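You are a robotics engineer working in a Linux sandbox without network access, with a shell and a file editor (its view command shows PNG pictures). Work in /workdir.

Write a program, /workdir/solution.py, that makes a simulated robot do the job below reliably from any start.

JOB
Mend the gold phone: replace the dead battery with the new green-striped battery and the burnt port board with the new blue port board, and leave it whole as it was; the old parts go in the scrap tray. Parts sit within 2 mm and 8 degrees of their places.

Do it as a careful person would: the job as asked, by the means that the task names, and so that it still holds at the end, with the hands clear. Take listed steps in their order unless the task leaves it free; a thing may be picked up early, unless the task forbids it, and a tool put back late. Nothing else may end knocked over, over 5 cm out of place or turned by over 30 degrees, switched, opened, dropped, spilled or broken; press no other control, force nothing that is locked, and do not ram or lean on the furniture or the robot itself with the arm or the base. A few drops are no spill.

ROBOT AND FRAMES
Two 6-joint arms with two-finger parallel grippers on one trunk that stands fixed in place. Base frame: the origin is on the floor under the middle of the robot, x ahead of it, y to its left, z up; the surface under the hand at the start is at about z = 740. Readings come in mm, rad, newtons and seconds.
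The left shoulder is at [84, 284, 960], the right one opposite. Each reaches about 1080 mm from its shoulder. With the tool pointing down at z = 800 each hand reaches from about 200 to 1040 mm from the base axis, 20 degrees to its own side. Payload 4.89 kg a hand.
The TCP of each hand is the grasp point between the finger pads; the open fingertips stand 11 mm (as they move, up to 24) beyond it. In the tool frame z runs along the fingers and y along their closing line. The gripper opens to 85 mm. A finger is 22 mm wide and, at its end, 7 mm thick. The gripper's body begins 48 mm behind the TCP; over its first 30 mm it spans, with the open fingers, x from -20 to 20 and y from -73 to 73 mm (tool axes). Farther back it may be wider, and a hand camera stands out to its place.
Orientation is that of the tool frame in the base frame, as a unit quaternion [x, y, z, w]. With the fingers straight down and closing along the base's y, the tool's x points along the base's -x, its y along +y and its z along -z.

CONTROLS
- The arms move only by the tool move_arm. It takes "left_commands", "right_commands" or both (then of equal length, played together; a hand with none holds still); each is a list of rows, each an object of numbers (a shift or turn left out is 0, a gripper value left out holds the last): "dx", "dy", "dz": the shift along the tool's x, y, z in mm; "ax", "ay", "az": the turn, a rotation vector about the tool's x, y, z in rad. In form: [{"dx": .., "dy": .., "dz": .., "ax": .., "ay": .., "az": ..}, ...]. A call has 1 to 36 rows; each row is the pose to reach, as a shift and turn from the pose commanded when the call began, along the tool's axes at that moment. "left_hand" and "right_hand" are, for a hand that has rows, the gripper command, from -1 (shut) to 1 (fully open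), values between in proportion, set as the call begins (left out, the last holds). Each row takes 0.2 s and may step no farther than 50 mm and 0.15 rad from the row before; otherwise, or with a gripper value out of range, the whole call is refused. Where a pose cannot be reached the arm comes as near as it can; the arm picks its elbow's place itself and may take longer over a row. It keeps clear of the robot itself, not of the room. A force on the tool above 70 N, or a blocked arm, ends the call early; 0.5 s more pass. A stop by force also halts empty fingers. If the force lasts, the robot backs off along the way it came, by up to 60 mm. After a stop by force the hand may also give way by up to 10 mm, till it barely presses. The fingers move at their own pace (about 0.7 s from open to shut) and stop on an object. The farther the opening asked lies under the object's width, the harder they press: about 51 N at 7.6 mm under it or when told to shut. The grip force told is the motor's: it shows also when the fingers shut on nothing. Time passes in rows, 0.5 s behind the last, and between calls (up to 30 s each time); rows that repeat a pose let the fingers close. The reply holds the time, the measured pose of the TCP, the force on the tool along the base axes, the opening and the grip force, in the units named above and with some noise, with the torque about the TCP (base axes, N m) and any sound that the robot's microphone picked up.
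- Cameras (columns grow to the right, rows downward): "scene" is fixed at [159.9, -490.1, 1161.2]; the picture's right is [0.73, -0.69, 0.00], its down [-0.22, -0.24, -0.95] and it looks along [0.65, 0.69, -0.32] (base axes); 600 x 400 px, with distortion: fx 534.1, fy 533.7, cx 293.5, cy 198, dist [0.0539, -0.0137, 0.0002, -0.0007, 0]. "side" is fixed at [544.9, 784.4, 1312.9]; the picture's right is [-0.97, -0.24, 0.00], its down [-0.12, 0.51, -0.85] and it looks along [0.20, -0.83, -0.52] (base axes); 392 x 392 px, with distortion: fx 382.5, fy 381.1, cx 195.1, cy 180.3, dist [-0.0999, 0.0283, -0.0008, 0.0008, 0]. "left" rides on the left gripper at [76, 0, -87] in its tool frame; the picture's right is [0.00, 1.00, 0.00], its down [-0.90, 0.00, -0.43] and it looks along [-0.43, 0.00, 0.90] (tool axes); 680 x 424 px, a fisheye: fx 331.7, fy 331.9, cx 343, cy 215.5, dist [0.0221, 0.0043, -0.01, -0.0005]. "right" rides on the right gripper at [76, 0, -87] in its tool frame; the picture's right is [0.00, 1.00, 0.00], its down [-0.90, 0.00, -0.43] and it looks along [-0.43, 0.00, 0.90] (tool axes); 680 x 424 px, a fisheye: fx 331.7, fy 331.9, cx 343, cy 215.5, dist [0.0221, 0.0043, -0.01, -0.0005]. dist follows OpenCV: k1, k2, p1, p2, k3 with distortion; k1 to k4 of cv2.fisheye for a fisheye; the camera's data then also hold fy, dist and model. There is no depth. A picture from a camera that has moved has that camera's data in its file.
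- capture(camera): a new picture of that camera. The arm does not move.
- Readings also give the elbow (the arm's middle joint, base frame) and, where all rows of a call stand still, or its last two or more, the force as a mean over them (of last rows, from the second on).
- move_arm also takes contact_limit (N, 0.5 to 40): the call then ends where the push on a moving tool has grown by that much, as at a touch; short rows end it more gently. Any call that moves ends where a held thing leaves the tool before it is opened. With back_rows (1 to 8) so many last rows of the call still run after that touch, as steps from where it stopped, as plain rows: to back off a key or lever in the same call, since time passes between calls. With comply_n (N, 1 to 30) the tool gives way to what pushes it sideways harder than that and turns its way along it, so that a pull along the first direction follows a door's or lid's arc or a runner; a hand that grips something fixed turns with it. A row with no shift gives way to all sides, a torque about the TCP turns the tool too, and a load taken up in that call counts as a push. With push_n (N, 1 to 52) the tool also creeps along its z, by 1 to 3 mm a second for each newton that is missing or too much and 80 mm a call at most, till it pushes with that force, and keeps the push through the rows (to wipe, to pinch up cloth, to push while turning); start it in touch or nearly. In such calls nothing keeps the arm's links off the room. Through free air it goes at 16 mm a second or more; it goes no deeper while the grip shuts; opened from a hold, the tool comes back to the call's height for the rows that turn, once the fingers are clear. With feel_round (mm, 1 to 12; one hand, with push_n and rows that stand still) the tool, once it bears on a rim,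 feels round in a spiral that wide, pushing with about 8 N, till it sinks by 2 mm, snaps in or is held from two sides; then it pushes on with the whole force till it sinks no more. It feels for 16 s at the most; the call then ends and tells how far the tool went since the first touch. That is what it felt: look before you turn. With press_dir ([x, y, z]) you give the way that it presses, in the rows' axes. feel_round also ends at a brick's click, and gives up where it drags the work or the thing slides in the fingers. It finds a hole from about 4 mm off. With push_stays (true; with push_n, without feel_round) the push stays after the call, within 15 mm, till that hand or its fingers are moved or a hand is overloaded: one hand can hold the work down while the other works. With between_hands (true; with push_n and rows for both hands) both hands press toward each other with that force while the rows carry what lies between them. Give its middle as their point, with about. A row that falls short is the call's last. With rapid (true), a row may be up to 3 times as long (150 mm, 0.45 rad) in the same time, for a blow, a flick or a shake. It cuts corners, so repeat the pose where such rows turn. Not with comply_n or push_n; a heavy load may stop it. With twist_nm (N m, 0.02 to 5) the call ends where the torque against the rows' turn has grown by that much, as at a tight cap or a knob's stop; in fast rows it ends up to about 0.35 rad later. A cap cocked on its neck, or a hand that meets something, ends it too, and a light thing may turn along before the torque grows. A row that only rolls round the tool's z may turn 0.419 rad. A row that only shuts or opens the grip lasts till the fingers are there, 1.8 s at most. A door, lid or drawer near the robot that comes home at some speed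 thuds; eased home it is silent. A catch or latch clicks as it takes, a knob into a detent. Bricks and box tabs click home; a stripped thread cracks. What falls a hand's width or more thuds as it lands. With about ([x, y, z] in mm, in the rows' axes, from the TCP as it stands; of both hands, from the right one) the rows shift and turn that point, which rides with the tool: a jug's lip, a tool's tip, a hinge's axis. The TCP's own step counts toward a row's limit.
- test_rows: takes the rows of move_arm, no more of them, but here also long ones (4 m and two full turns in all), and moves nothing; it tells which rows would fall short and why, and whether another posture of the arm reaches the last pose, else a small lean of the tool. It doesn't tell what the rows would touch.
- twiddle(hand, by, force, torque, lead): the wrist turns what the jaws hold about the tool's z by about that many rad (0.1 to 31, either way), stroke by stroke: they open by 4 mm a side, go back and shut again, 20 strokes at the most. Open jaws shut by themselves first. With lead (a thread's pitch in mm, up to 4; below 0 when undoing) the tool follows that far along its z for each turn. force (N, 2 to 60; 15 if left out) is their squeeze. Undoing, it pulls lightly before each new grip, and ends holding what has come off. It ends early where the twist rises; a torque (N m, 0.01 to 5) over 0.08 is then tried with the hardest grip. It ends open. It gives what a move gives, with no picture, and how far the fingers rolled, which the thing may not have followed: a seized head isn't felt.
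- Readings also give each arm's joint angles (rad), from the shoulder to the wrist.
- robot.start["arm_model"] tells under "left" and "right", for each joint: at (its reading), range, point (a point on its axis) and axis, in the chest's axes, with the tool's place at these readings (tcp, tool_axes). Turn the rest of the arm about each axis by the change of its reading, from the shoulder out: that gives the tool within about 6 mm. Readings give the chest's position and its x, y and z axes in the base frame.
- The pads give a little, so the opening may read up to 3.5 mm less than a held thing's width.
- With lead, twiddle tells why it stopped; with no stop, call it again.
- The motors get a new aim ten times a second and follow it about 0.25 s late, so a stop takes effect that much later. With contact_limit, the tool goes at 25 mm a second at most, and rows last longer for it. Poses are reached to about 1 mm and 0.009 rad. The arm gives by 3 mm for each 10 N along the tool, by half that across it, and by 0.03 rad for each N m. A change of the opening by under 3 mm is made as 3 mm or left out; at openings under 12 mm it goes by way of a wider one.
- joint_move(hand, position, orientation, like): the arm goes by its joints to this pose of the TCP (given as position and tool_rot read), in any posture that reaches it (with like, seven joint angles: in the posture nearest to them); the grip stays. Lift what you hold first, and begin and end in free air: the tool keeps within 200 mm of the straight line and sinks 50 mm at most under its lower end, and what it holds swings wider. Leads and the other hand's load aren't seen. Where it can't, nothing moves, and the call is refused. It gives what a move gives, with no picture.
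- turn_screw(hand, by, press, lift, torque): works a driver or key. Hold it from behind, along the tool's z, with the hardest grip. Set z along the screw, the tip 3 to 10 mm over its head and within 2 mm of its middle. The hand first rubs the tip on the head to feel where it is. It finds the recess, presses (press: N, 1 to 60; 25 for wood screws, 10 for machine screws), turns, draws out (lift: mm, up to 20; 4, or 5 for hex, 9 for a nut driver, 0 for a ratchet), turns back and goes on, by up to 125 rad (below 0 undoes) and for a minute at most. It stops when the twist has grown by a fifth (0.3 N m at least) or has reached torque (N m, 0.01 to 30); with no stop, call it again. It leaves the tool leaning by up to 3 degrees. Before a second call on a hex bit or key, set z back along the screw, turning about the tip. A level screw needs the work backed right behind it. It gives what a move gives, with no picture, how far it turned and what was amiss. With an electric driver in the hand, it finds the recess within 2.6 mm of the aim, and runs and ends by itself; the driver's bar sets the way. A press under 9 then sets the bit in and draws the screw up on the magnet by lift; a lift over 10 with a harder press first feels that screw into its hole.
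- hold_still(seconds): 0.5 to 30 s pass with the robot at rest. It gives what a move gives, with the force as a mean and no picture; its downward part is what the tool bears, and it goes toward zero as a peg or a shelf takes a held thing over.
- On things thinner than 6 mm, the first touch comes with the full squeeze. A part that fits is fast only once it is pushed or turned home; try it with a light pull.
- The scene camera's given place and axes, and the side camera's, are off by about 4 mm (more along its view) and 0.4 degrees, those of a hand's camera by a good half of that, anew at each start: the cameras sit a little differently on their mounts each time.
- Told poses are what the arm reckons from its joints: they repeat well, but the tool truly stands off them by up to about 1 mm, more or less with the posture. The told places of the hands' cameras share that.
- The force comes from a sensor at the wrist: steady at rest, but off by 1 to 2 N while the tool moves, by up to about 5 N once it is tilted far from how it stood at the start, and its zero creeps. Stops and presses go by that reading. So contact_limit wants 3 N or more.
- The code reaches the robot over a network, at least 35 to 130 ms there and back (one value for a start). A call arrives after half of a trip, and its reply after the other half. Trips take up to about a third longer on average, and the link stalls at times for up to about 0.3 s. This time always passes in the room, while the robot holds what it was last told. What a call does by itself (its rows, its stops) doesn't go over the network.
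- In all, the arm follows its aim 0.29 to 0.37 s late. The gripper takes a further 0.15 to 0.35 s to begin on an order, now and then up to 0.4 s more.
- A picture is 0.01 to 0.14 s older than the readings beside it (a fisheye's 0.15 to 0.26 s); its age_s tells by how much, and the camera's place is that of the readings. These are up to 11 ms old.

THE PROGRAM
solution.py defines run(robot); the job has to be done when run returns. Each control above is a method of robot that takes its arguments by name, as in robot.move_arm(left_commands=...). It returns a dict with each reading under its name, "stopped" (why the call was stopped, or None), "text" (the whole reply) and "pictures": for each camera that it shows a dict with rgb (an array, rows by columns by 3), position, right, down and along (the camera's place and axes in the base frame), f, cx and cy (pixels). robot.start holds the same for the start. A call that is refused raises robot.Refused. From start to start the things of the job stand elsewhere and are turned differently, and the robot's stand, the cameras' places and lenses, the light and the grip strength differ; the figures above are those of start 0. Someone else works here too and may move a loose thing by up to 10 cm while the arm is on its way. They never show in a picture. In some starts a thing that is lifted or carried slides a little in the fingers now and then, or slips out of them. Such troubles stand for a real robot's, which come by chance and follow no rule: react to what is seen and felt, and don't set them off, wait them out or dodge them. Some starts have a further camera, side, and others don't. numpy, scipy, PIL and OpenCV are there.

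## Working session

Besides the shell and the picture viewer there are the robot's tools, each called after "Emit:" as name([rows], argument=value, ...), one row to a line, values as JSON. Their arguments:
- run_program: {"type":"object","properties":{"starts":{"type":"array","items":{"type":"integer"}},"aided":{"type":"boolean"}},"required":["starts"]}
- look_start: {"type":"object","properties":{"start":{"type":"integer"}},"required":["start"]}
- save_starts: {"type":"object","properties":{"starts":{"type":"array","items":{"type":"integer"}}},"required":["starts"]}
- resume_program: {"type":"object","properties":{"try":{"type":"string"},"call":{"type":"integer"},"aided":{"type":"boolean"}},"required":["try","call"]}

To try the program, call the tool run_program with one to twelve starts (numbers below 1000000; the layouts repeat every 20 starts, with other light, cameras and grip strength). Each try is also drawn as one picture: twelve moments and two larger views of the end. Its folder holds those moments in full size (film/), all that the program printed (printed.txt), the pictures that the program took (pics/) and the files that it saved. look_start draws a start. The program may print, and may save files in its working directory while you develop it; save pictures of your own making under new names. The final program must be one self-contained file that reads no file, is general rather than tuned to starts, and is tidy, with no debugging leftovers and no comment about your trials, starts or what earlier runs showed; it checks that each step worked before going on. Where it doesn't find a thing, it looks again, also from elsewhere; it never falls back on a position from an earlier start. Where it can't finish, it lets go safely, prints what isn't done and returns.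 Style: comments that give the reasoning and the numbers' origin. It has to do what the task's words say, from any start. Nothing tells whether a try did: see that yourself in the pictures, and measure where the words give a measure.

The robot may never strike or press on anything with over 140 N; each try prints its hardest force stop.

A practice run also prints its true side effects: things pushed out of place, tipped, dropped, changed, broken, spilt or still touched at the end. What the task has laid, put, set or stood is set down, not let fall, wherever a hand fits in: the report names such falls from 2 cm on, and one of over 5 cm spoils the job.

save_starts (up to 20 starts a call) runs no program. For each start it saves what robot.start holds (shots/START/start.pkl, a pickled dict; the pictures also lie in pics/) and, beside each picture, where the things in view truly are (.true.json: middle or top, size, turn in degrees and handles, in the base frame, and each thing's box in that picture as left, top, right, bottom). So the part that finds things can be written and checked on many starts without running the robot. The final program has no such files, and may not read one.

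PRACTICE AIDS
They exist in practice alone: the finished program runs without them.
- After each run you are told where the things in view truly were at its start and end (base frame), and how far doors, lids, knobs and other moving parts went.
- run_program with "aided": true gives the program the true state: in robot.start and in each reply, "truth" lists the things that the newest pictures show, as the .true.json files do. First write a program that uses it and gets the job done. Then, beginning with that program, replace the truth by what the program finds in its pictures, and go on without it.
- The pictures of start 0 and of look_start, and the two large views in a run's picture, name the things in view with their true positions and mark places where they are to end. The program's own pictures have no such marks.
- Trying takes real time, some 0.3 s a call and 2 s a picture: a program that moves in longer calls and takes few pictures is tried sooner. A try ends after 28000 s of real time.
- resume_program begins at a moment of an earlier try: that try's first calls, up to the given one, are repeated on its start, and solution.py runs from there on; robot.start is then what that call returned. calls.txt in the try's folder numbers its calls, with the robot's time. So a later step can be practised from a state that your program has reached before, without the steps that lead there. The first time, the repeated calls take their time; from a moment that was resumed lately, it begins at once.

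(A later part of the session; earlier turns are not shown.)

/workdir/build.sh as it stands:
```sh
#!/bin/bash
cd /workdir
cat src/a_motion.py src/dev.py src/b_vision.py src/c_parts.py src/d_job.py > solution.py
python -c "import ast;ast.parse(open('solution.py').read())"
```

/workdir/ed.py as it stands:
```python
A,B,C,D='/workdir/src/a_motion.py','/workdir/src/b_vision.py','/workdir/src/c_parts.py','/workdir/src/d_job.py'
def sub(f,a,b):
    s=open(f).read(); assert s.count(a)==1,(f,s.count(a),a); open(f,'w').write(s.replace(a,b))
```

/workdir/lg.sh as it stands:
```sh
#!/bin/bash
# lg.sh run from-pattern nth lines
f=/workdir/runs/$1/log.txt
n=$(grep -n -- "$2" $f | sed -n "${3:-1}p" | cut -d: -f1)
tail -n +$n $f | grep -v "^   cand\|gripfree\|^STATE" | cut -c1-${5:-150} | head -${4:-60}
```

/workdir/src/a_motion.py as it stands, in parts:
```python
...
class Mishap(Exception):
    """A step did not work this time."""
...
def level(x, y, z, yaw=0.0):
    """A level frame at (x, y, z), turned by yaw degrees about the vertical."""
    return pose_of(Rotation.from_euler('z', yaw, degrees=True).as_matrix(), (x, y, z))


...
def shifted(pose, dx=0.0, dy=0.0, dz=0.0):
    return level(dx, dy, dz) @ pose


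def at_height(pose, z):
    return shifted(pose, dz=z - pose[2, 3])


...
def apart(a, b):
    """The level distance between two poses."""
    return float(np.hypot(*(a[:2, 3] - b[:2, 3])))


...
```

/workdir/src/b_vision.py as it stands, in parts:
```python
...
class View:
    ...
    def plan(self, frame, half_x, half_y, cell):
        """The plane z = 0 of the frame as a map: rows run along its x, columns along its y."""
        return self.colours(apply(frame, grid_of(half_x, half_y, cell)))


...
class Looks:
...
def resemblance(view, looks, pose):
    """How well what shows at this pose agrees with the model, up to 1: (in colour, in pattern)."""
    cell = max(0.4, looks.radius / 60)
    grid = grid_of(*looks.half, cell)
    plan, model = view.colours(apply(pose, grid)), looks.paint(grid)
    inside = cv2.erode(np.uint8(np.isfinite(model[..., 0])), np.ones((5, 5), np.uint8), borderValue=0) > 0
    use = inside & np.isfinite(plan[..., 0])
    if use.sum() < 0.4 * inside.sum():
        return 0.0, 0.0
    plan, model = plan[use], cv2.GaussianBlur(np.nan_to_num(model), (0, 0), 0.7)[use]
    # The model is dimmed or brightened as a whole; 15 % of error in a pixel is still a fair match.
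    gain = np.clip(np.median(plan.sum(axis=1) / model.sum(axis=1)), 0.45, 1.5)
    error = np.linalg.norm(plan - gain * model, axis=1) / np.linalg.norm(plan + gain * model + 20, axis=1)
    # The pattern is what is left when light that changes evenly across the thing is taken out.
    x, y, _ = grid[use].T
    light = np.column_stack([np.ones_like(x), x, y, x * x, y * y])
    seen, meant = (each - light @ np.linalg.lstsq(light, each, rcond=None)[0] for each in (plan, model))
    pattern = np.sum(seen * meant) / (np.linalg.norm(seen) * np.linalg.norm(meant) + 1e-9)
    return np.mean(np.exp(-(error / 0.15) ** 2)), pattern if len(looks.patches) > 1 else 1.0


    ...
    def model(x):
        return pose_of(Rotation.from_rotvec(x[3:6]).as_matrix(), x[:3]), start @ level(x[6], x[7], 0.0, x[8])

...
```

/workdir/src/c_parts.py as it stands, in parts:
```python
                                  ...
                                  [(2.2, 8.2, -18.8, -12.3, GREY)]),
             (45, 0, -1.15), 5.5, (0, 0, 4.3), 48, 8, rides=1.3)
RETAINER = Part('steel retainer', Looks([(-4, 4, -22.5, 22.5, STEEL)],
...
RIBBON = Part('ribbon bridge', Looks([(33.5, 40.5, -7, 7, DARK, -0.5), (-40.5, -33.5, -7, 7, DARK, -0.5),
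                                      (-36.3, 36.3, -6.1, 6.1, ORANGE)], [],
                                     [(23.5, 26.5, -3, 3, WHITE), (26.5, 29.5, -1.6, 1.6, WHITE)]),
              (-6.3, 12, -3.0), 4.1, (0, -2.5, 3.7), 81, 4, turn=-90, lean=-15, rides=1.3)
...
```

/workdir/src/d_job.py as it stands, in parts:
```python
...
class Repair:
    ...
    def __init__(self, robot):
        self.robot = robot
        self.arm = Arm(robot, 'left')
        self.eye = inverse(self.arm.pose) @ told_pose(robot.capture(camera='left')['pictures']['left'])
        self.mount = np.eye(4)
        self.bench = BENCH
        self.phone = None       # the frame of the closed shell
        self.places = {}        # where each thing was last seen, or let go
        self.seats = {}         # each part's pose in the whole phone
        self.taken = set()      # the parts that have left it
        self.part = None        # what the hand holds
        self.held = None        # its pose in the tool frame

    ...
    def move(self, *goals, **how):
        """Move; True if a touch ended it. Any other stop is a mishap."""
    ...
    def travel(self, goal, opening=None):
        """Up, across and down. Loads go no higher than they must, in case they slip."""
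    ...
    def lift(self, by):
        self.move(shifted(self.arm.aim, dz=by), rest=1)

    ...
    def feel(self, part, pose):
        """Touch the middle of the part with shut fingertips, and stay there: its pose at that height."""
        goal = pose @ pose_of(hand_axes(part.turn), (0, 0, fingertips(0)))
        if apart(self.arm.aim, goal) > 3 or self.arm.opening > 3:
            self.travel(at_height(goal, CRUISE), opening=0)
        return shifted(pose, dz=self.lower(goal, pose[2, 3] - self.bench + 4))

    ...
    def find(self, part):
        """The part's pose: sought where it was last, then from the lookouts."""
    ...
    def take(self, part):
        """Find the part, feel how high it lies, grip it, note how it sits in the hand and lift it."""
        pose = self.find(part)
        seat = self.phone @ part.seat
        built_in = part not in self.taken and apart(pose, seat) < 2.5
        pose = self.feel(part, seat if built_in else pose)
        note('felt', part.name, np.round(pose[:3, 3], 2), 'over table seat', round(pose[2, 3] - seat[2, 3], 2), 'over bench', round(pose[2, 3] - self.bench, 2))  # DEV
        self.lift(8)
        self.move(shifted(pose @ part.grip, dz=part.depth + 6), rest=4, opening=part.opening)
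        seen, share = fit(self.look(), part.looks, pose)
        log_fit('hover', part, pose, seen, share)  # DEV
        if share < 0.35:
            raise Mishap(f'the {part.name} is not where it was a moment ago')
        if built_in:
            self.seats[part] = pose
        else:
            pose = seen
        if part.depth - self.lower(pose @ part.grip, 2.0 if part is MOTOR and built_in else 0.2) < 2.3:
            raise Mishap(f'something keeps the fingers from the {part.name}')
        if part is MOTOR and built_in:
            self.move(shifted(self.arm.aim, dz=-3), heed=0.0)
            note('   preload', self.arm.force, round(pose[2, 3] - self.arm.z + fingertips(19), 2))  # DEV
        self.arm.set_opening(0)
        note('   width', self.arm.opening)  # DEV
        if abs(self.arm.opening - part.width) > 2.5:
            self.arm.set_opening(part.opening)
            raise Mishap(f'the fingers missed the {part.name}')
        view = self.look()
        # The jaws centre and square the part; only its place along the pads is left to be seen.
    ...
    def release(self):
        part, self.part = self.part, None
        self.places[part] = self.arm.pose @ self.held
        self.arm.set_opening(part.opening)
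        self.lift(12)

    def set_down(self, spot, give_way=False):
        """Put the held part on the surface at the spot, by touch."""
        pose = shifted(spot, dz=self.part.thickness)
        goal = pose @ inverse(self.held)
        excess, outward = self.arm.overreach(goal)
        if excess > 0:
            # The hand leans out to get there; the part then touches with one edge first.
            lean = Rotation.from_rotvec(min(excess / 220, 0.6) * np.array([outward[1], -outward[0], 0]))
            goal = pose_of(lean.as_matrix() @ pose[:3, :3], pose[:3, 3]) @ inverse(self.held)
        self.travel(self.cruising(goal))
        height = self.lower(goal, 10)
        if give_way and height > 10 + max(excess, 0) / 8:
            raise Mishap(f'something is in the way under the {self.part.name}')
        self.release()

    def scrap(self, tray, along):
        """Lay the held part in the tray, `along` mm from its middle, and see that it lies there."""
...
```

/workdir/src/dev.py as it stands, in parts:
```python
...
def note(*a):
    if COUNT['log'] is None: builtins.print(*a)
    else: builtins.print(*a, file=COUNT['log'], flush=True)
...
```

```bash
cd /workdir && python - <<'EOF'
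from ed import *
sub(C,"(45, 0, -1.15), 5.5, (0, 0, 4.3), 48","(45, 0, -1.15), 5.5, (3.5, 0, 4.3), 48")
sub(B,"""    gain = np.clip(np.median(plan.sum(axis=1) / model.sum(axis=1)), 0.45, 1.5)
""","""    gain = plan.sum(axis=1, keepdims=True) / model.sum(axis=1, keepdims=True)
    plain = len(looks.patches) == 1    # a plain thing is known by its hue, however it is shaded
    gain = np.clip(gain if plain else np.median(gain), 0.45, 1.5)
""")
sub(B,"pattern if len(looks.patches) > 1 else 1.0","1.0 if plain else pattern")
sub(D,"""        pose = self.find(part)
        seat = self.phone @ part.seat
        built_in = part not in self.taken and apart(pose, seat) < 2.5
        pose = self.feel(part, seat if built_in else pose)
        note('felt', part.name, np.round(pose[:3, 3], 2), 'over table seat', round(pose[2, 3] - seat[2, 3], 2), 'over bench', round(pose[2, 3] - self.bench, 2))  # DEV
        self.lift(8)
        self.move(shifted(pose @ part.grip, dz=part.depth + 6), rest=4, opening=part.opening)
""","""        pose = self.find(part)
        seat, left = self.phone @ part.seat, self.left.get(part)
        built_in = part not in self.taken and apart(pose, seat) < 2.5
        if built_in:
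            pose = self.feel(part, seat)
            self.lift(8)
            self.move(shifted(pose @ part.grip, dz=part.depth + 6), rest=4, opening=part.opening)
        else:
            if left is None or apart(pose, left) > 3:
                # A touch may make a loose part skid, so it is looked at once more.
                left = self.feel(part, pose @ level(37 * (part is RIBBON), 0, 0))
                pose = self.find(part)
                if apart(pose, left) > 15 + 37 * (part is RIBBON):
                    raise Mishap(f'the {part.name} has moved')
            pose = at_height(pose, left[2, 3])
            self.travel(shifted(pose @ part.grip, dz=part.depth + 6), opening=part.opening)
        note('felt', part.name, np.round(pose[:3, 3], 2), 'over table seat', round(pose[2, 3] - seat[2, 3], 2), 'over bench', round(pose[2, 3] - self.bench, 2))  # DEV
        self.left.pop(part, None)
""")
sub(D,"""        self.taken = set()""","""        self.left = {}          # where a part was set down by touch
        self.taken = set()""")
sub(D,"""        self.release()

    def scrap""","""        self.left[self.part] = self.arm.pose @ self.held
        self.release()

    def scrap""")
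EOF
./build.sh
```

```text
(no output)
```

Emit:
run_program(starts=[1,3,6,7,8,9])

```text
start 1: the program ran to its end; ended at 907 s after 541 calls; force stops 0; side effects: none; picture: runs/029_start1/film.png
truly, at the start (base frame, mm): green-striped battery middle [585.0, 94.0, 755.0], turned -112.0 degrees; blue port board middle [546.0, 10.0, 755.0], turned -112.0 degrees; phone mid frame middle [739.0, 147.0, 765.0], turned -90.0 degrees; gold back shell middle [739.0, 147.0, 767.0], turned -90.0 degrees; scrap top [815.0, -26.0, 744.0], turned -92.0 degrees; yellow sim card middle [681.0, 575.0, 753.0], turned -90.0 degrees; coin motor middle [754.0, 567.0, 755.0], turned -90.0 degrees; ringer speaker middle [681.0, 647.0, 755.0], turned -90.0 degrees; white torch module middle [754.0, 619.0, 755.0], turned -90.0 degrees; spares rest middle [563.0, 51.0, 746.0], turned -112.0 degrees; ribbed rest middle [759.0, 347.0, 745.0], turned -90.0 degrees; module rest middle [759.0, 647.0, 746.0], turned -90.0 degrees; square camera middle [754.0, 672.0, 755.0], turned -90.0 degrees; steel board shield middle [831.0, 575.0, 755.0], turned -90.0 degrees; green menu pad middle [681.0, 722.0, 755.0], turned -90.0 degrees; white number pad middle [831.0, 652.0, 755.0], turned -90.0 degrees
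truly, at the end (base frame, mm): green-striped battery middle [737.0, 147.0, 765.0], turned -90.0 degrees; blue port board middle [690.0, 147.0, 766.0], turned -90.0 degrees; phone mid frame middle [739.0, 147.0, 765.0], turned -90.0 degrees; gold back shell middle [739.0, 147.0, 767.0], turned -90.0 degrees; dead battery middle [814.0, -40.0, 746.0], turned -92.0 degrees; burnt port board middle [811.0, 20.0, 746.0], turned -2.0 degrees; scrap top [815.0, -26.0, 744.0], turned -92.0 degrees; new display middle [572.0, -382.0, 753.0], turned 180.0 degrees; ribbed rest middle [759.0, 347.0, 745.0], turned -90.0 degrees; red frame middle [637.0, -617.0, 756.0], turned 180.0 degrees; display rest middle [622.0, -382.0, 746.0], turned -90.0 degrees; spares rest middle [563.0, 51.0, 746.0], turned -112.0 degrees; rubber press pad middle [677.0, -382.0, 757.0], turned -90.0 degrees; yellow sim card middle [681.0, 575.0, 753.0], turned -90.0 degrees; coin motor middle [754.0, 567.0, 755.0], turned -90.0 degrees; drip tray middle [807.0, -427.0, 749.0], turned -90.0 degrees

start 3: the program crashed; ended at 1172 s after 787 calls; force stops 0; side effects: none; picture: runs/029_start3/film.png
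truly, at the start (base frame, mm): green-striped battery middle [604.0, -14.0, 755.0], turned -71.0 degrees; blue port board middle [632.0, -103.0, 755.0], turned -71.0 degrees; phone mid frame middle [739.0, 147.0, 765.0], turned -90.0 degrees; gold back shell middle [739.0, 147.0, 767.0], turned -90.0 degrees; scrap top [821.0, -48.0, 744.0], turned -97.0 degrees; ribbed rest middle [759.0, 347.0, 745.0], turned -90.0 degrees; spares rest middle [617.0, -61.0, 746.0], turned -71.0 degrees; new display middle [572.0, -382.0, 753.0], turned -180.0 degrees; display rest middle [622.0, -382.0, 746.0], turned -90.0 degrees; rubber press pad middle [677.0, -382.0, 757.0], turned -90.0 degrees; yellow sim card middle [681.0, 575.0, 753.0], turned -90.0 degrees; coin motor middle [754.0, 567.0, 755.0], turned -90.0 degrees
truly, at the end (base frame, mm): green-striped battery middle [737.0, 147.0, 765.0], turned -90.0 degrees; blue port board middle [690.0, 147.0, 766.0], turned -90.0 degrees; steel buzzer motor middle [690.0, 135.0, 766.0], turned -90.0 degrees; phone mid frame middle [739.0, 147.0, 765.0], turned -90.0 degrees; orange ribbon bridge middle [520.0, 325.0, 742.0], turned -90.0 degrees; steel retainer middle [602.0, 342.0, 742.0], turned -90.0 degrees; black board guard middle [524.0, 146.0, 743.0], turned -90.0 degrees; loudspeaker unit middle [584.0, 117.0, 743.0], turned -90.0 degrees; gold back shell middle [541.0, 249.0, 744.0], turned -90.0 degrees; dead battery middle [819.0, -62.0, 746.0], turned -97.0 degrees; burnt port board middle [822.0, -2.0, 746.0], turned -8.0 degrees; scrap top [821.0, -48.0, 744.0], turned -97.0 degrees; ribbed rest middle [759.0, 347.0, 745.0], turned -90.0 degrees; yellow sim card middle [681.0, 575.0, 753.0], turned -90.0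 degrees; new display middle [572.0, -382.0, 753.0], turned -180.0 degrees; red frame middle [637.0, -617.0, 756.0], turned -180.0 degrees
the ribbon bridge does not drop into its seat; trying again
the ribbon bridge does not drop into its seat; trying again
the ribbon bridge does not drop into its seat; trying again
the ribbon bridge does not drop into its seat; trying again
the ribbon bridge does not drop into its seat; trying again
the ribbon bridge does not drop into its seat; trying again
Traceback (most recent call last):
  File "solution.py", line 981, in run
    job.put_in(part, job.seats[part])
    ~~~~~~~~~~^^^^^^^^^^^^^^^^^^^^^^^
  File "solution.py", line 962, in put_in
    self.bring(part, put)
    ~~~~~~~~~~^^^^^^^^^^^
  File "solution.py", line 930, in bring
    raise Trouble(f'the {part.name} could not be put in its place')
<run_path>.Trouble: the ribbon bridge could not be put in its place

start 6: the program crashed; ended at 668 s after 353 calls; force stops 0; side effects: none; picture: runs/029_start6/film.png
truly, at the start (base frame, mm): green-striped battery middle [680.0, -18.0, 755.0], turned -92.0 degrees; blue port board middle [673.0, -111.0, 755.0], turned -92.0 degrees; phone mid frame middle [739.0, 147.0, 765.0], turned -90.0 degrees; gold back shell middle [739.0, 147.0, 767.0], turned -90.0 degrees; scrap top [867.0, -56.0, 744.0], turned -92.0 degrees; spares rest middle [674.0, -66.0, 746.0], turned -92.0 degrees; new display middle [572.0, -382.0, 753.0], turned 180.0 degrees; display rest middle [622.0, -382.0, 746.0], turned -90.0 degrees; rubber press pad middle [677.0, -382.0, 757.0], turned -90.0 degrees; ribbed rest middle [759.0, 347.0, 745.0], turned -90.0 degrees; scrap tray middle [867.0, -56.0, 752.0], turned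 -92.0 degrees
truly, at the end (base frame, mm): green-striped battery middle [680.0, -18.0, 755.0], turned -92.0 degrees; blue port board middle [673.0, -111.0, 755.0], turned -92.0 degrees; steel buzzer motor middle [590.0, 177.0, 742.0], turned -90.0 degrees; phone mid frame middle [739.0, 147.0, 765.0], turned -90.0 degrees; orange ribbon bridge middle [518.0, 328.0, 742.0], turned -90.0 degrees; steel retainer middle [602.0, 342.0, 742.0], turned -89.0 degrees; black board guard middle [530.0, 146.0, 743.0], turned -90.0 degrees; loudspeaker unit middle [590.0, 120.0, 743.0], turned -90.0 degrees; gold back shell middle [542.0, 252.0, 744.0], turned -90.0 degrees; dead battery middle [866.0, -72.0, 746.0], turned -92.0 degrees; burnt port board middle [868.0, -35.0, 746.0], turned 4.0 degrees; scrap top [867.0, -56.0, 744.0], turned -92.0 degrees; scrap tray middle [867.0, -56.0, 752.0], turned -92.0 degrees; spares rest middle [674.0, -66.0, 746.0], turned -92.0 degrees; leaflet middle [1028.0, 250.0, 873.0], turned -90.0 degrees; new display middle [572.0, -382.0, 753.0], turned 180.0 degrees
the burnt port board slipped out of the fingers; trying again
the burnt port board is not where it was a moment ago; trying again
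the fingers missed the burnt port board; trying again
the fingers missed the burnt port board; trying again
the burnt port board is not where it was a moment ago; trying again
the fingers missed the burnt port board; trying again
Traceback (most recent call last):
  File "solution.py", line 976, in run
    job.throw_out(OLD_BOARD, 46)
    ~~~~~~~~~~~~~^^^^^^^^^^^^^^^
  File "solution.py", line 955, in throw_out
    self.bring(part, put)
    ~~~~~~~~~~^^^^^^^^^^^
  File "solution.py", line 930, in bring
    raise Trouble(f'the {part.name} could not be put in its place')
<run_path>.Trouble: the burnt port board could not be put in its place

start 7: the program crashed; ended at 1028 s after 700 calls; force stops 0; side effects: none; picture: runs/029_start7/film.png
truly, at the start (base frame, mm): green-striped battery middle [664.0, 11.0, 755.0], turned -112.0 degrees; blue port board middle [625.0, -74.0, 755.0], turned -112.0 degrees; phone mid frame middle [739.0, 147.0, 765.0], turned -90.0 degrees; gold back shell middle [739.0, 147.0, 767.0], turned -90.0 degrees; scrap top [822.0, -73.0, 744.0], turned -105.0 degrees; spares rest middle [642.0, -32.0, 746.0], turned -112.0 degrees; scrap tray middle [822.0, -73.0, 752.0], turned -105.0 degrees; rubber press pad middle [677.0, -382.0, 757.0], turned -90.0 degrees; display rest middle [622.0, -382.0, 746.0], turned -90.0 degrees; new display middle [572.0, -382.0, 753.0], turned 180.0 degrees; ribbed rest middle [759.0, 347.0, 745.0], turned -90.0 degrees; yellow sim card middle [681.0, 575.0, 753.0], turned -90.0 degrees; drip tray middle [807.0, -427.0, 749.0], turned -90.0 degrees; coin motor middle [754.0, 567.0, 755.0], turned -90.0 degrees; ringer speaker middle [681.0, 647.0, 755.0], turned -90.0 degrees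; steel board shield middle [831.0, 575.0, 755.0], turned -90.0 degrees
truly, at the end (base frame, mm): green-striped battery middle [560.0, 472.0, 742.0], turned -90.0 degrees; blue port board middle [690.0, 147.0, 766.0], turned -90.0 degrees; steel buzzer motor middle [690.0, 134.0, 766.0], turned -90.0 degrees; phone mid frame middle [739.0, 147.0, 765.0], turned -90.0 degrees; orange ribbon bridge middle [518.0, 327.0, 742.0], turned -90.0 degrees; steel retainer middle [586.0, 342.0, 742.0], turned -64.0 degrees; black board guard middle [527.0, 147.0, 743.0], turned -90.0 degrees; loudspeaker unit middle [587.0, 120.0, 743.0], turned -90.0 degrees; gold back shell middle [542.0, 251.0, 744.0], turned -90.0 degrees; dead battery middle [818.0, -86.0, 746.0], turned -106.0 degrees; burnt port board middle [831.0, -27.0, 746.0], turned -16.0 degrees; scrap top [822.0, -72.0, 744.0], turned -105.0 degrees; yellow sim card middle [681.0, 575.0, 753.0], turned -90.0 degrees; ringer speaker middle [681.0, 647.0, 755.0], turned -90.0 degrees; coin motor middle [754.0, 567.0, 755.0], turned -90.0 degrees; ribbed rest middle [759.0, 347.0, 745.0], turned -90.0 degrees
the green-striped battery does not drop into its seat; trying again
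the green-striped battery does not drop into its seat; trying again
the green-striped battery does not drop into its seat; trying again
the green-striped battery does not drop into its seat; trying again
the green-striped battery slipped out of the fingers
the green-striped battery does not drop into its seat; trying again
the fingers missed the green-striped battery; trying again
Traceback (most recent call last):
  File "solution.py", line 979, in run
    job.put_in(NEW_BATTERY, job.seats[OLD_BATTERY])
    ~~~~~~~~~~^^^^^^^^^^^^^^^^^^^^^^^^^^^^^^^^^^^^^
  File "solution.py", line 962, in put_in
    self.bring(part, put)
    ~~~~~~~~~~^^^^^^^^^^^
  File "solution.py", line 930, in bring
    raise Trouble(f'the {part.name} could not be put in its place')
<run_path>.Trouble: the green-striped battery could not be put in its place

start 8: the program ran to its end; ended at 1512 s after 978 calls; force stops 1, the hardest at 70 N; side effects: none; picture: runs/029_start8/film.png
truly, at the start (base frame, mm): green-striped battery middle [583.0, 49.0, 755.0], turned -99.0 degrees; blue port board middle [565.0, -42.0, 755.0], turned -99.0 degrees; phone mid frame middle [739.0, 147.0, 765.0], turned -90.0 degrees; gold back shell middle [739.0, 147.0, 767.0], turned -90.0 degrees; scrap top [769.0, -37.0, 744.0], turned -107.0 degrees; spares rest middle [572.0, 2.0, 746.0], turned -99.0 degrees; yellow sim card middle [681.0, 575.0, 753.0], turned -90.0 degrees; scrap tray middle [769.0, -37.0, 752.0], turned -107.0 degrees; ribbed rest middle [759.0, 347.0, 745.0], turned -90.0 degrees; ringer speaker middle [681.0, 647.0, 755.0], turned -90.0 degrees; white torch module middle [754.0, 619.0, 755.0], turned -90.0 degrees; new display middle [572.0, -382.0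, 753.0], turned 180.0 degrees; steel board shield middle [831.0, 575.0, 755.0], turned -90.0 degrees; square camera middle [754.0, 672.0, 755.0], turned -90.0 degrees; module rest middle [759.0, 647.0, 746.0], turned -90.0 degrees; display rest middle [622.0, -382.0, 746.0], turned -90.0 degrees
truly, at the end (base frame, mm): green-striped battery middle [737.0, 147.0, 765.0], turned -90.0 degrees; blue port board middle [690.0, 147.0, 766.0], turned -90.0 degrees; phone mid frame middle [739.0, 147.0, 765.0], turned -90.0 degrees; gold back shell middle [739.0, 147.0, 767.0], turned -90.0 degrees; dead battery middle [765.0, -51.0, 746.0], turned -107.0 degrees; burnt port board middle [778.0, 8.0, 746.0], turned -17.0 degrees; scrap top [769.0, -37.0, 744.0], turned -107.0 degrees; ribbed rest middle [759.0, 347.0, 745.0], turned -90.0 degrees; new display middle [572.0, -382.0, 753.0], turned 180.0 degrees; red frame middle [637.0, -617.0, 756.0], turned 180.0 degrees; display rest middle [622.0, -382.0, 746.0], turned -90.0 degrees; rubber press pad middle [677.0, -382.0, 757.0], turned -90.0 degrees; yellow sim card middle [681.0, 575.0, 753.0], turned -90.0 degrees; spares rest middle [572.0, 2.0, 746.0], turned -99.0 degrees; drip tray middle [807.0, -427.0, 749.0], turned -90.0 degrees; ringer speaker middle [681.0, 647.0, 755.0], turned -90.0 degrees
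the steel retainer does not drop into its seat; trying again
the steel retainer does not drop into its seat; trying again
the fingers missed the steel retainer; trying again
the gold back shell does not drop into its seat; trying again
the gold back shell does not drop into its seat; trying again
the gold back shell does not drop into its seat; trying again
the gold back shell does not drop into its seat; trying again

start 9: the program ran to its end; ended at 949 s after 549 calls; force stops 0; side effects: none; picture: runs/029_start9/film.png
truly, at the start (base frame, mm): green-striped battery middle [671.0, -25.0, 755.0], turned -97.0 degrees; blue port board middle [655.0, -117.0, 755.0], turned -97.0 degrees; phone mid frame middle [739.0, 147.0, 765.0], turned -90.0 degrees; gold back shell middle [739.0, 147.0, 767.0], turned -90.0 degrees; scrap top [798.0, -30.0, 744.0], turned -88.0 degrees; spares rest middle [661.0, -72.0, 746.0], turned -97.0 degrees; ribbed rest middle [759.0, 347.0, 745.0], turned -90.0 degrees; scrap tray middle [798.0, -30.0, 752.0], turned -88.0 degrees; new display middle [572.0, -382.0, 753.0], turned 180.0 degrees; display rest middle [622.0, -382.0, 746.0], turned -90.0 degrees; rubber press pad middle [677.0, -382.0, 757.0], turned -90.0 degrees; yellow sim card middle [681.0, 575.0, 753.0], turned -90.0 degrees
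truly, at the end (base frame, mm): green-striped battery middle [737.0, 147.0, 765.0], turned -90.0 degrees; blue port board middle [690.0, 147.0, 766.0], turned -91.0 degrees; phone mid frame middle [739.0, 147.0, 765.0], turned -90.0 degrees; gold back shell middle [739.0, 147.0, 767.0], turned -90.0 degrees; dead battery middle [798.0, -44.0, 746.0], turned -88.0 degrees; burnt port board middle [791.0, 16.0, 746.0], turned 2.0 degrees; scrap top [798.0, -30.0, 744.0], turned -88.0 degrees; new display middle [572.0, -382.0, 753.0], turned 180.0 degrees; ribbed rest middle [759.0, 347.0, 745.0], turned -90.0 degrees; red frame middle [637.0, -617.0, 756.0], turned 180.0 degrees; display rest middle [622.0, -382.0, 746.0], turned -90.0 degrees; rubber press pad middle [677.0, -382.0, 757.0], turned -90.0 degrees; yellow sim card middle [681.0, 575.0, 753.0], turned -90.0 degrees; drip tray middle [807.0, -427.0, 749.0], turned -90.0 degrees; ringer speaker middle [681.0, 647.0, 755.0], turned -90.0 degrees
```

```bash
cd /workdir && F='^PIC\|^find\|width\|pulled\|early'; ./lg.sh 029_start3 "===== green" 1 62 | grep -v "$F"; echo; ./lg.sh 029_start7 "===== green" 1 52 | grep -v "$F"; grep -h "^eye\|^calib\|calshare" runs/029_start*/log.txt
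```

```text
===== green-striped battery
   lower [-0.48  0.62  1.33] [ 0.04  0.47 -0.02] [0.1 0.2 1.2]
felt green-striped battery [602.05 -14.52 757.7 ] over table seat -10.2 over bench 17.3
   FIT hover | green-striped battery | [-0.18  0.17  0.  ] -0.06 0.94 | at [602.05, -14.52, 757.7, 19.43]
   lower [0.21 0.2  0.3 ] [-0.23 -0.04 -0.03] [-0.3  0.   0.8]
   FIT gripped | green-striped battery | [0.15 0.   0.  ] 0.0 0.94 | at [601.95, -14.76, 757.7, 19.41]
   held [ 0.24  0.   -0.13] [0. 0. 0.]
   FIT carried | green-striped battery | [0. 0. 0.] 0.0 0.8 | at [733.81, 147.16, 781.81, 0.1]
   lower [-0.05  0.15  0.13] [-0.34  0.34  0.  ] [0.  0.  1.5]
   FIT placed | green-striped battery | [-0.01  0.19 -1.89] -0.49 1 | at [733.93, 147.19, 768.0, 0.11]
   lower [-0.21  0.05 -0.1 ] [-0.  0.  0.] [-0.1 -0.3  0.8]
   proud green-striped battery -0.1 []
===== ribbon bridge
felt ribbon bridge [518.37 326.34 745.85] over table seat -22.85 over bench 5.45
   FIT hover | ribbon bridge | [0.19 0.61 0.  ] 0.0 0.72 | at [518.37, 326.34, 745.85, -0.11]
   lower [ 0.14  0.26 -0.83] [-0.08  0.14 -0.19] [-0.4 -1.   0.2]
   FIT gripped | ribbon bridge | [-0.   -0.32  0.  ] 0.0 0.8 | at [518.49, 326.95, 745.85, -0.22]
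   held [-0.32 -0.   -0.33] [-0.  0. -0.]
   FIT carried | ribbon bridge | [ 0.   -0.01  0.  ] 0.0 0.73 | at [733.9, 159.5, 780.82, 0.33]
   lower [0.22 0.02 2.46] [-0.05  0.02 -0.27] [-0.4 -0.8  0.4]
   lower [-0.28  0.02  2.56] [-0.05 -0.04  0.21] [-1.4 -0.3  0.7]
   lower [0.52 0.12 2.66] [-0.05  0.44  0.27] [ 0.6 -0.9  0.3]
   lower [ 0.03 -0.58  2.56] [-0.05 -0.04  0.21] [-0.3 -1.   1. ]
   lower [0.12 0.72 2.46] [0.03 0.04 0.22] [-0.2  0.3  0.6]
   lower [-0.47 -0.38  2.56] [-0.13  0.12 -0.42] [-3.1 -2.8  0.5]
   lower [ 0.43 -0.38  4.56] [-0.05 -0.18  0.03] [ 0.3 -1.1  0.4]
   lower [ 0.72 -0.18  4.86] [ 0.44 -0.18  0.03] [-0.6 -1.   0.4]
   lower [-0.58  0.82  4.26] [-0.05 -0.02  0.05] [-2.5  2.  -0.1]
!! the ribbon bridge does not drop into its seat; trying again
   lower [-0.24  0.65  1.26] [-0.29  0.08 -0.1 ] [-0.3 -0.9  0.5]
felt ribbon bridge [518.49 381.22 745.79] over table seat -22.91 over bench 5.39
   FIT hover | ribbon bridge | [-0.11  0.3  -0.  ] -0.04 0.73 | at [518.49, 381.22, 745.79, 0.28]
   lower [-1.05  0.04 -0.54] [ 0.08 -0.1  -0.08] [-0.2 -0.8  0.1]
   FIT gripped | ribbon bridge | [0.   0.13 0.  ] 0.0 0.83 | at [517.55, 381.52, 745.79, 0.2]

===== green-striped battery
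   lower [-0.19 -0.07  1.  ] [-0.16 -0.2  -0.03] [0.1 0.  0.7]
felt green-striped battery [661.46  11.75 757.8 ] over table seat -10.3 over bench 17.2
   FIT hover | green-striped battery | [ 0.15 -0.22  0.  ] 0.18 0.84 | at [661.46, 11.75, 757.8, -22.18]
   lower [ 0.73 -0.35 -0.1 ] [-0.09  0.13 -0.26] [0.  0.1 0.5]
   FIT gripped | green-striped battery | [0.37 0.   0.  ] 0.0 0.84 | at [661.57, 11.61, 757.8, -22.19]
   held [ 0.54  0.   -0.  ] [-0. -0.  0.]
   FIT carried | green-striped battery | [-0.52  0.    0.  ] 0.0 0.87 | at [734.24, 145.78, 781.91, -0.25]
   lower [-0.14 -0.21  1.  ] [0.23 0.   0.17] [0.7 0.3 1.1]
   lower [-0.04  0.19  1.4 ] [ 0.11 -0.11  0.17] [0.2 0.3 0.2]
   lower [ 0.66 -0.11  1.4 ] [-0.23  0.11 -0.4 ] [ 1.4  0.4 -0.1]
   lower [-0.14 -0.81  0.9 ] [ 0.34 -0.23  0.06] [0.5 0.  0.1]
   lower [0.46 0.49 1.  ] [ 0.23 -0.11  0.06] [-0.3  0.7 -0.3]
   lower [-0.14 -0.21  1.7 ] [-0.23  0.11  0.06] [-0.3 -0.8  0.5]
   lower [-0.74 -0.11  2.7 ] [-0.11  0.11  0.06] [-0.1  0.4  0.7]
   lower [0.36 0.19 2.1 ] [-0.23 -0.    0.06] [ 1.1  0.1 -0.2]
   lower [ 0.06 -0.71  2.6 ] [-0.11  0.11 -0.05] [-0.4  0.2  0.3]
!! the green-striped battery does not drop into its seat; trying again
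   lower [-0.3  -0.22  0.6 ] [ 0.23 -0.57  0.06] [0.1 0.2 0.3]
felt green-striped battery [528.05 397.89 745.88] over table seat -22.22 over bench 5.28
   FIT hover | green-striped battery | [-0.15 -0.14  0.  ] 0.11 0.51 | at [528.05, 397.89, 745.88, -0.28]
   lower [ 0.39  0.21 -0.5 ] [-0.46 -0.23 -0.06] [-0.2  0.2  0.3]
   FIT gripped | green-striped battery | [0.1 0.  0. ] 0.0 0.55 | at [527.89, 397.85, 745.88, -0.18]
   held [ 0.08 -0.   -0.4 ] [0. 0. 0.]
   FIT carried | green-striped battery | [-0.05  0.    0.  ] 0.0 0.46 | at [735.01, 146.29, 782.59, -0.14]
   lower [ 0.52 -0.11  1.4 ] [-0.23 -0.11 -0.17] [-0.4  0.3  1.4]
   lower [-0.28 -0.31  1.9 ] [-0.23 -0.11 -0.17] [-0.6  0.5  0. ]
   lower [ 0.02 -0.21  2.  ] [-0.    0.34 -0.17] [0.3 0.4 0.2]
   lower [-0.08 -0.01  2.4 ] [-0.    0.    0.17] [-0.3 -0.3  0.4]
   lower [0.22 0.49 1.6 ] [ 0.   0.  -0.4] [-0.2  0.7  1. ]
   lower [-0.08 -0.11  2.9 ] [0.11 0.   0.17] [ 0.1 -0.2  0.7]
   lower [ 0.52 -0.61  2.  ] [ 0.11  0.   -0.4 ] [0.3 0.3 1. ]
eye [ 75.76  -0.17 -87.03] [ 0.82 -0.58  0.  ]
calibrate [-0.49  2.66  4.4  -0.11 -0.07  0.08  0.7   2.76 -0.  ] 0.2661705658807487
calshare 0.898876404494382
eye [ 75.75  -0.04 -86.96] [-1.12 -0.04  0.  ]
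calibrate [-0.03  1.03 -1.21 -0.06  0.28 -0.02 -0.42  1.05  0.08] 0.22620549423006803
calshare 0.9606741573033708
eye [ 75.79   0.04 -86.92] [0.94 1.13 0.  ]
calibrate [-1.33 -1.94 -5.51 -0.17  0.31  0.21  0.91 -1.74 -0.15] 0.22457301347698516
calshare 0.9421965317919075
eye [ 75.57  -0.01 -87.  ] [-1.11  0.21  0.  ]
calibrate [-4.29  0.72  3.2  -0.13 -0.03  0.17  4.2   0.77  0.06] 0.21879045704128156
calshare 0.8932584269662921
eye [ 75.6    0.04 -87.1 ] [-0.11 -0.95  0.  ]
calibrate [-1.13 -1.21 -5.27 -0.38  0.06  0.19  0.85 -0.77 -0.03] 0.21025741961369385
calshare 0.898876404494382
eye [ 75.71  -0.05 -87.07] [-1.34  0.62  0.  ]
calibrate [ 1.07 -0.89 -3.2   0.18  0.09  0.12 -1.13 -1.14 -0.05] 0.2428030548882804
calshare 0.9011627906976745
```

```bash
cd /workdir && F='^PIC\|^find\|pulled\|early'; ./lg.sh 029_start8 "===== steel ret" 2 400 | grep -v "$F" | awk '/===== board guard/{s=1} /===== gold/{s=0} !s' | cut -c1-130 | head -120; ./lg.sh 029_start6 "===== burnt" 1 30 220 | grep -v "$F"
```

```text
===== steel retainer
felt steel retainer [602.3  345.36 745.9 ] over table seat -24.0 over bench 5.0
   FIT hover | steel retainer | [-0.1  0.3  0. ] 0.0 1.0 | at [602.3, 345.36, 745.9, 0.06]
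   lower [ 0.32 -0.18 -0.14] [-0.34 -0.    0.05] [-0.1  0.   0.1]
   width 44.8
   FIT gripped | steel retainer | [-0.27 -0.    0.  ] 0.0 1.0 | at [602.2, 345.74, 745.9, 0.07]
   held [ 0.2  -0.   -0.35] [-0. -0. -0.]
   FIT carried | steel retainer | [0.07 0.   0.  ] 0.0 0.96 | at [769.57, 148.34, 780.93, -0.4]
   lower [-0.21 -0.07  2.26] [0.23 0.   0.1 ] [-0.5  0.   0.8]
   lower [-0.71 -0.17  2.46] [-0.11  0.34  0.1 ] [-2.1  1.  -0.1]
   lower [0.49 0.23 2.26] [0.23 0.23 0.33] [0.1 0.  1.1]
   lower [-0.41 -0.47  2.36] [-0.11 -0.   -0.24] [-0.1  0.1  0.6]
   lower [-0.11  0.43  2.36] [-0.11 -0.   -0.24] [0.  0.5 0.4]
   lower [-0.01  0.23  2.36] [-0.23  0.11  0.1 ] [-0.1 -0.3  0.3]
   lower [ 0.49 -0.67  2.46] [ 0.11 -0.11  0.1 ] [-0.1 -0.7  0.6]
   lower [0.39 0.63 2.36] [ 0.23 -0.11  0.1 ] [0.4 1.6 0.8]
   lower [-1.01  0.63  3.16] [0.23 0.11 0.1 ] [-3.1  0.6 -0.4]
!! the steel retainer does not drop into its seat; trying again
   lower [-0.17  0.37  0.86] [ 0.11  0.34 -0.36] [ 0.1 -0.1 -0.2]
felt steel retainer [554.58 345.75 746.3 ] over table seat -23.6 over bench 5.4
   FIT hover | steel retainer | [-0.78  0.27  0.  ] 0.15 1.0 | at [554.58, 345.75, 746.3, -0.35]
   lower [ 0.11 -0.11 -0.05] [-0.    0.   -0.03] [ 0.   0.2 -0.3]
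   width 44.8
   FIT gripped | steel retainer | [-0.05  0.    0.  ] 0.0 0.98 | at [553.79, 346.09, 746.31, -0.16]
   held [ 0.16  0.   -0.79] [ 0. -0. -0.]
   FIT carried | steel retainer | [ 0.01  0.   -0.  ] 0.0 0.93 | at [770.42, 149.48, 781.48, 0.34]
   lower [-0.47  0.03  2.5 ] [-0.34  0.23  0.33] [-2.   0.6  0.8]
   lower [-0.07  0.03  2.8 ] [-0.11 -0.34  0.33] [-0.5  0.2  0.8]
   lower [-0.47  0.03  2.7 ] [-0.    0.    0.33] [-0.1  0.5  0.5]
   lower [-0.77 -0.17  3.3 ] [-0.11 -0.   -0.13] [-0.6 -1.4 -0.3]
   lower [-0.67  0.53  2.7 ] [0.11 0.11 0.33] [-1.   1.3 -0.3]
   lower [-0.27 -0.27  2.8 ] [-0.    0.11 -0.24] [0.  0.5 0.9]
   lower [ 0.23 -0.67  2.8 ] [-0.    0.11  0.33] [-0.2 -0.4  0.6]
   lower [-0.07  0.43  3.  ] [ 0.23 -0.34  0.33] [-0.4  1.8  0.3]
   lower [-0.37  0.63  2.7 ] [-0.34 -0.11 -0.24] [-0.3  0.8  0.7]
!! the steel retainer does not drop into its seat; trying again
   lower [-0.12 -0.13  1.2 ] [ 0.    0.   -0.36] [-0.1  0.7  0.3]
felt steel retainer [602.83 345.45 746.6 ] over table seat -23.3 over bench 5.7
   FIT hover | steel retainer | [-0.74  0.44  0.  ] 0.25 0.89 | at [602.83, 345.45, 746.6, -0.36]
   lower [-0.28 -0.13 -0.09] [ 0.23 -0.23  0.11] [ 0.3 -0.5 -0.5]
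    mv 866.8 [609.6 345.9 764.5] -> [609.7, 344.9, 768.7] F [ 0.7 -0.1  0.1] w 25.2 {'left_hand': -1.0} stopped in row 1 (left han
   width 25.2
!! the fingers missed the steel retainer; trying again
   lower [-0.31  0.15 -0.98] [ 0.46 -0.   -0.31] [ 0.   0.5 -0.4]
felt steel retainer [603.21 355.26 745.3 ] over table seat -24.6 over bench 4.4
   FIT hover | steel retainer | [0.04 0.05 0.  ] -0.15 1.0 | at [603.21, 355.26, 745.3, -0.15]
   lower [ 0.26 -0.22 -0.09] [-0.11  0.23 -0.04] [-0.2  0.4 -0.5]
   width 44.8
   FIT gripped | steel retainer | [ 0.12  0.   -0.  ] 0.0 0.98 | at [603.25, 355.13, 745.3, -0.25]
   held [ 0.13 -0.    0.31] [ 0. -0.  0.]
   FIT carried | steel retainer | [-0.  0.  0.] 0.0 0.96 | at [771.42, 149.48, 781.56, 0.27]
   lower [0.16 0.23 1.49] [0.23 0.   0.22] [0.  0.1 0.9]
   pressed held [ 0.06 -0.23  0.19] [0.3 0.  1. ] ['heard: snap']
   FIT placed | steel retainer | [-0.3  -0.15  0.29] 0.32 1 | at [770.62, 148.92, 769.8, 0.01]
   lower [ 0.29 -0.17  0.2 ] [ 0.11 -0.11  0.1 ] [0.3 0.5 0.4]
   proud steel retainer 0.2 ['heard: snap']
===== gold back shell
felt gold back shell [542.59 252.88 749.42] over table seat -22.78 over bench 8.52
   FIT hover | gold back shell | [-0.58 -0.    0.  ] -0.09 0.86 | at [542.59, 252.88, 749.42, 0.24]
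   lower [-0.07  0.21 -0.62] [-0.   -0.11 -0.04] [ 0.3  0.3 -0.3]
   width 58.1
   FIT gripped | gold back shell | [0.17 0.   0.  ] 0.0 0.88 | at [542.01, 253.14, 749.43, 0.08]
   held [-0.07  0.   -0.33] [ 0. -0. -0.]
   FIT carried | gold back shell | [-0.01 -0.    0.  ] 0.0 0.88 | at [738.89, 148.05, 784.73, 0.09]
   lower [0.06 0.24 2.03] [-0.34  0.46  0.1 ] [0.2 0.6 0. ]
   lower [-0.74 -0.26  3.43] [ 0.34  0.34 -0.24] [-2.   0.9 -0.7]
   lower [0.26 0.24 2.03] [-0.11  0.23 -0.24] [0.6 0.8 0.5]
   lower [-0.04 -0.66  2.03] [0.11 0.11 0.22] [-0.2  0.  -0.2]
   lower [-0.04  0.34  2.23] [-0.11  0.11 -0.13] [0.3 0.7 0.1]
   lower [-0.04  0.54  3.73] [ 0.11 -0.23 -0.13] [ 1.4 -0.1  1.1]
   lower [ 0.36 -0.96  3.73] [-0.34 -0.   -0.13] [ 2.9 -0.3 -1.1]
   lower [0.56 0.64 1.93] [ 0.11  0.   -0.13] [0.9 1.4 0.2]
   lower [-1.14  0.74  2.03] [0.23 0.34 0.1 ] [-2.6  2.2  0. ]
!! the gold back shell does not drop into its seat; trying again
   lower [-0.3   0.28  0.33] [-0.11  0.11  0.1 ] [0.1 0.3 0.1]
felt gold back shell [536.19 348.9  749.53] over table seat -22.67 over bench 8.63
   FIT hover | gold back shell | [-0.86  0.24  0.  ] -0.07 0.79 | at [536.19, 348.9, 749.53, -0.04]
   lower [-0.24 -0.61 -0.53] [ 0.11  0.23 -0.23] [0.2 0.6 0. ]
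   width 58.1
   FIT gripped | gold back shell | [0.51 0.   0.  ] 0.0 0.79 | at [535.32, 348.3, 749.53, -0.34]
   held [-0.3  -0.   -0.16] [ 0. -0. -0.]
   FIT carried | gold back shell | [-0.01  0.    0.  ] 0.0 0.85 | at [738.21, 145.61, 784.21, -0.32]
   lower [ 0.09 -0.16  1.86] [ 0.11  0.   -0.01] [0.  0.9 0.3]
   lower [-0.61 -0.36  3.66] [ 0.11  0.   -0.01] [-0.1  0.6 -0.3]
   lower [ 0.49 -0.06  2.06] [-0.34  0.11 -0.01] [0.7 1.1 0.6]
   lower [ 0.09 -0.46  2.16] [ 0.11  0.   -0.01] [-0.4  0.   0.1]
   lower [-0.11  0.14  2.16] [ 0.23  0.   -0.13] [0.2 1.5 0.2]
   lower [-0.91 -1.06  2.06] [-0.    0.23 -0.36] [ 0.2  0.6 -0.7]
   lower [ 0.79 -0.96  3.66] [-0.11 -0.   -0.36] [ 1.3  0.4 -1.1]
   lower [0.59 0.54 2.06] [ 0.23 -0.11 -0.13] [1.4 3.2 0.1]
   lower [-0.81  0.74  1.96] [ 0.23  0.23 -0.13] [-3.5  1.9  1.2]
!! the gold back shell does not drop into its seat; trying again
   lower [ 0.02 -0.02  0.36] [-0.11  0.11  0.1 ] [ 0.   0.8 -0.3]
felt gold back shell [536.38 249.32 749.56] over table seat -22.64 over bench 8.66
   FIT hover | gold back shell | [-0.97 -0.06  0.  ] 0.15 0.79 | at [536.38, 249.32, 749.56, 0.27]
   lower [-0.22  0.48  0.04] [-0.23 -0.23  0.05] [0.1 0.9 0.1]
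   width 58.1
   FIT gripped | gold back shell | [ 0.25  0.   -0.  ] 0.0 0.72 | at [535.4, 249.88, 749.56, 0.53]
   held [-0.53  0.    0.12] [-0.  0. -0.]
   FIT carried | gold back shell | [ 0.  0. -0.] 0.0 0.76 | at [738.92, 147.1, 785.72, 0.01]
   lower [-0.07 -0.16  2.08] [-0.23  0.46 -0.01] [-0.8  0.9  0.2]
   lower [-0.87 -0.16  2.18] [ 0.23  0.11 -0.01] [-3.   2.   0.5]
   lower [ 0.03 -0.06  1.98] [-0.34 -0.   -0.01] [0.4 0.2 0.3]
   lower [-0.27 -0.66  1.98] [-0.11 -0.   -0.01] [-0.6 -1.8  0.2]
   lower [-0.27  0.54  2.08] [ 0.    0.   -0.01] [-0.7  1.3 -0.6]
   lower [ 0.03 -0.06  3.18] [-0.    0.11 -0.13] [0.2 0.9 0.6]
   lower [ 0.23 -0.66  2.08] [-0.23 -0.11 -0.01] [ 0.7  0.1 -0.7]
   lower [0.43 0.64 1.88] [-0.23 -0.11 -0.01] [0.5 1.5 0. ]
   lower [-1.67  0.74  2.88] [ 0.46  0.   -0.01] [-2.3  2.9 -0.2]
!! the gold back shell does not drop into its seat; trying again
   lower [0.37 0.28 0.58] [-0.11 -0.11 -0.01] [0.6 1.1 0.2]
felt gold back shell [543.24 345.77 749.78] over table seat -22.42 over bench 8.88
   FIT hover | gold back shell | [-2.1  -0.25  0.  ] -0.07 0.61 | at [543.24, 345.77, 749.78, 0.11]
   lower [ 0.49  0.21 -0.38] [-0.34  0.23  0.08] [-0.1  0.6  0. ]
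   width 58.1
   FIT gripped | gold back shell | [1.27 0.   0.  ] 0.0 0.8 | at [541.14, 345.48, 749.78, 0.14]
   held [-0.84 -0.   -0.48] [ 0.  0. -0.]
   FIT carried | gold back shell | [-0.01  0.    0.  ] 0.0 0.81 | at [739.09, 147.14, 786.16, 0.14]
   lower [-0.47 -0.07  2.38] [ 0.    0.   -0.47] [-0.5  1.   0. ]
   lower [-1.37 -0.37  2.48] [0.23 0.46 0.1 ] [-3.5  2.1 -0.2]
===== burnt port board
   lower [-0.01 -0.12  0.2 ] [ 0.16 -0.    0.17] [ 0.1 -0.1  0.6]
felt burnt port board [689.07 145.49 768.5 ] over table seat 0.2 over bench 28.1
   FIT hover | burnt port board | [-0.07 -0.39  0.  ] -0.31 0.67 | at [689.07, 145.49, 768.5, -0.01]
   lower [-0.61  0.37  0.2 ] [-0.34 -0.09  0.08] [ 0.5  0.4 -0.4]
   width 8.8
   FIT gripped | burnt port board | [ 0.   -0.16  0.  ] 0.0 0.3 | at [688.48, 145.49, 768.5, 0.09]
   held [-0.41 -0.    0.21] [ 0. -0.  0.]
!! the burnt port board slipped out of the fingers; trying again
   lower [-0.62 -0.04 -2.67] [ 0.04  0.06 -0.24] [-1.1 -0.4  1.3]
felt burnt port board [863.91 -15.91 749.19] over table seat -19.11 over bench 8.79
   FIT hover | burnt port board | [-0.11  0.12 -0.  ] -0.56 0.14 | at [863.91, -15.91, 749.19, 84.86]
!! the burnt port board is not where it was a moment ago; trying again
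```

```bash
cd /workdir && grep -h "mv " runs/029_start*/log.txt | cut -c1-260; ./lg.sh 029_start6 "===== dead" 1 24 220 | grep "lower\|pulled"; grep -n "move_arm\|capture" runs/029_start6/calls.txt | sed -n 255,262p;  grep -B8 -A3 "70 N\|force on" runs/029_start8/log.txt | cut -c1-160 | head -30
```

```text
    mv 904.3 [566.3 476.1 799.1] -> [596.5, 418.5, 798.7] F [-0.3 -0.1  0.2] w 23.9 {} stopped in row 11 (left hand): the held thing left the tool; the commanded pose is now the measured one []
    mv 866.8 [609.6 345.9 764.5] -> [609.7, 344.9, 768.7] F [ 0.7 -0.1  0.1] w 25.2 {'left_hand': -1.0} stopped in row 1 (left hand): the force on the tool passed its limit at 70 N (the readings are from after the stop); the commanded pose is now the measured 
   lower [0.29 0.09 0.2 ] [0.11 0.46 0.35] [ 0.1 -0.1 -0.1]
   lower [ 0.19 -0.21 -0.4 ] [-0.34  0.    0.24] [ 0.4 -0.1  0.6]
   pulled [] [ 0.3  0.  -0.9] [0.2 0.2 9.9]
   lower [-0.09  0.17 10.27] [-0.13  0.19 -0.19] [-0.7 -0.1  0.4]
257:257 462.4 s move_arm
258:258 466.8 s move_arm
259:259 466.9 s capture
260:260 471.5 s move_arm
261:261 471.6 s capture
262:262 475.0 s move_arm
263:263 475.1 s capture
264:264 480.0 s move_arm
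find steel retainer
PIC 91 85.0 [643.7 344.5 797. ] 857.9
   cand 0.89 0.82 0.87 [602.8 345.5 744.9] -0.4
   cand 0.89 0.82 0.87 [602.8 345.5 744.9] -0.4
felt steel retainer [602.83 345.45 746.6 ] over table seat -23.3 over bench 5.7
PIC 92 53.2 [610.2 345.4 773.7] 860.6
   FIT hover | steel retainer | [-0.74  0.44  0.  ] 0.25 0.89 | at [602.83, 345.45, 746.6, -0.36]
   lower [-0.28 -0.13 -0.09] [ 0.23 -0.23  0.11] [ 0.3 -0.5 -0.5]
    mv 866.8 [609.6 345.9 764.5] -> [609.7, 344.9, 768.7] F [ 0.7 -0.1  0.1] w 25.2 {'left_hand': -1.0} stopped in row 1 (left hand): the force on the tool pass
   width 25.2
!! the fingers missed the steel retainer; trying again
PIC 93 85.0 [600.  297.1 931.1] 873.2
```

```bash
cd /workdir && ./lg.sh 029_start6 "===== burnt" 1 22 | grep "PIC"; tail -22 runs/029_start8/log.txt | grep -v cand | cut -c1-250
```

```text
PIC 48 84.8 [599.6 295.1 932.7] 416.3
PIC 49 84.8 [799.6 -16.6 972.8] 420.9
PIC 50 84.8 [689.1 103.5 797.9] 428.6
PIC 51 14.0 [683.6 147.7 799.8] 440.8
PIC 52 8.8 [683.4 147.6 790.4] 447.9
PIC 53 85.2 [600.  296.8 930.6] 466.8
PIC 54 85.2 [800.1 -16.2 972.3] 471.5
PIC 55 85.2 [801.3  30.3 797.2] 475.0
   FIT gripfree | gold back shell | [0.27 0.09 0.  ] 0.05 0.95 | at [558.15, 334.42, 749.0, 2.06]
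   held [ 0.11 -0.    0.3 ] [ 0. -0.  0.]
   pulled [] [ 0.3  1.  -0.9] [-0.   0.1  9.4]
PIC 139 58.1 [739.5 147.3 798.4] 1470.7
   FIT carried | gold back shell | [-0.01  0.    0.  ] 0.0 0.91 | at [739.5, 147.36, 785.63, 0.33]
   early 1.3
   lower [0.48 0.13 1.  ] [ 0.23  0.   -0.24] [0.4 1.4 0.7]
   pressed held [0.48 0.09 1.  ] [0.4 1.6 0.7] []
find gold back shell
PIC 140 85.0 [780.5 147.  797.3] 1484.9
   FIT placed | gold back shell | [-0.25  0.3   0.94] 0.04 1 | at [739.42, 147.52, 772.1, 0.01]
   lower [-0.01 -0.46  1.2 ] [ 0.   -0.11 -0.36] [0.5 1.2 0.7]
   proud gold back shell 1.2 []
   press 0.9 [-2.2  1.9 12.2] []
   press 0.7 [-2.   1.5 17.6] []
   press 0.5 [-3.2  2.1 21.7] []
   press 0.4 [-4.7  2.7 27.8] []
   press -0.5 [-7.   3.5 32.9] ['heard: snap']
   lower [ 0.09 -0.06  0.1 ] [ 0.11  0.23 -0.01] [0.1 1.4 0.8]
   proud gold back shell 0.1 ['heard: snap']
```

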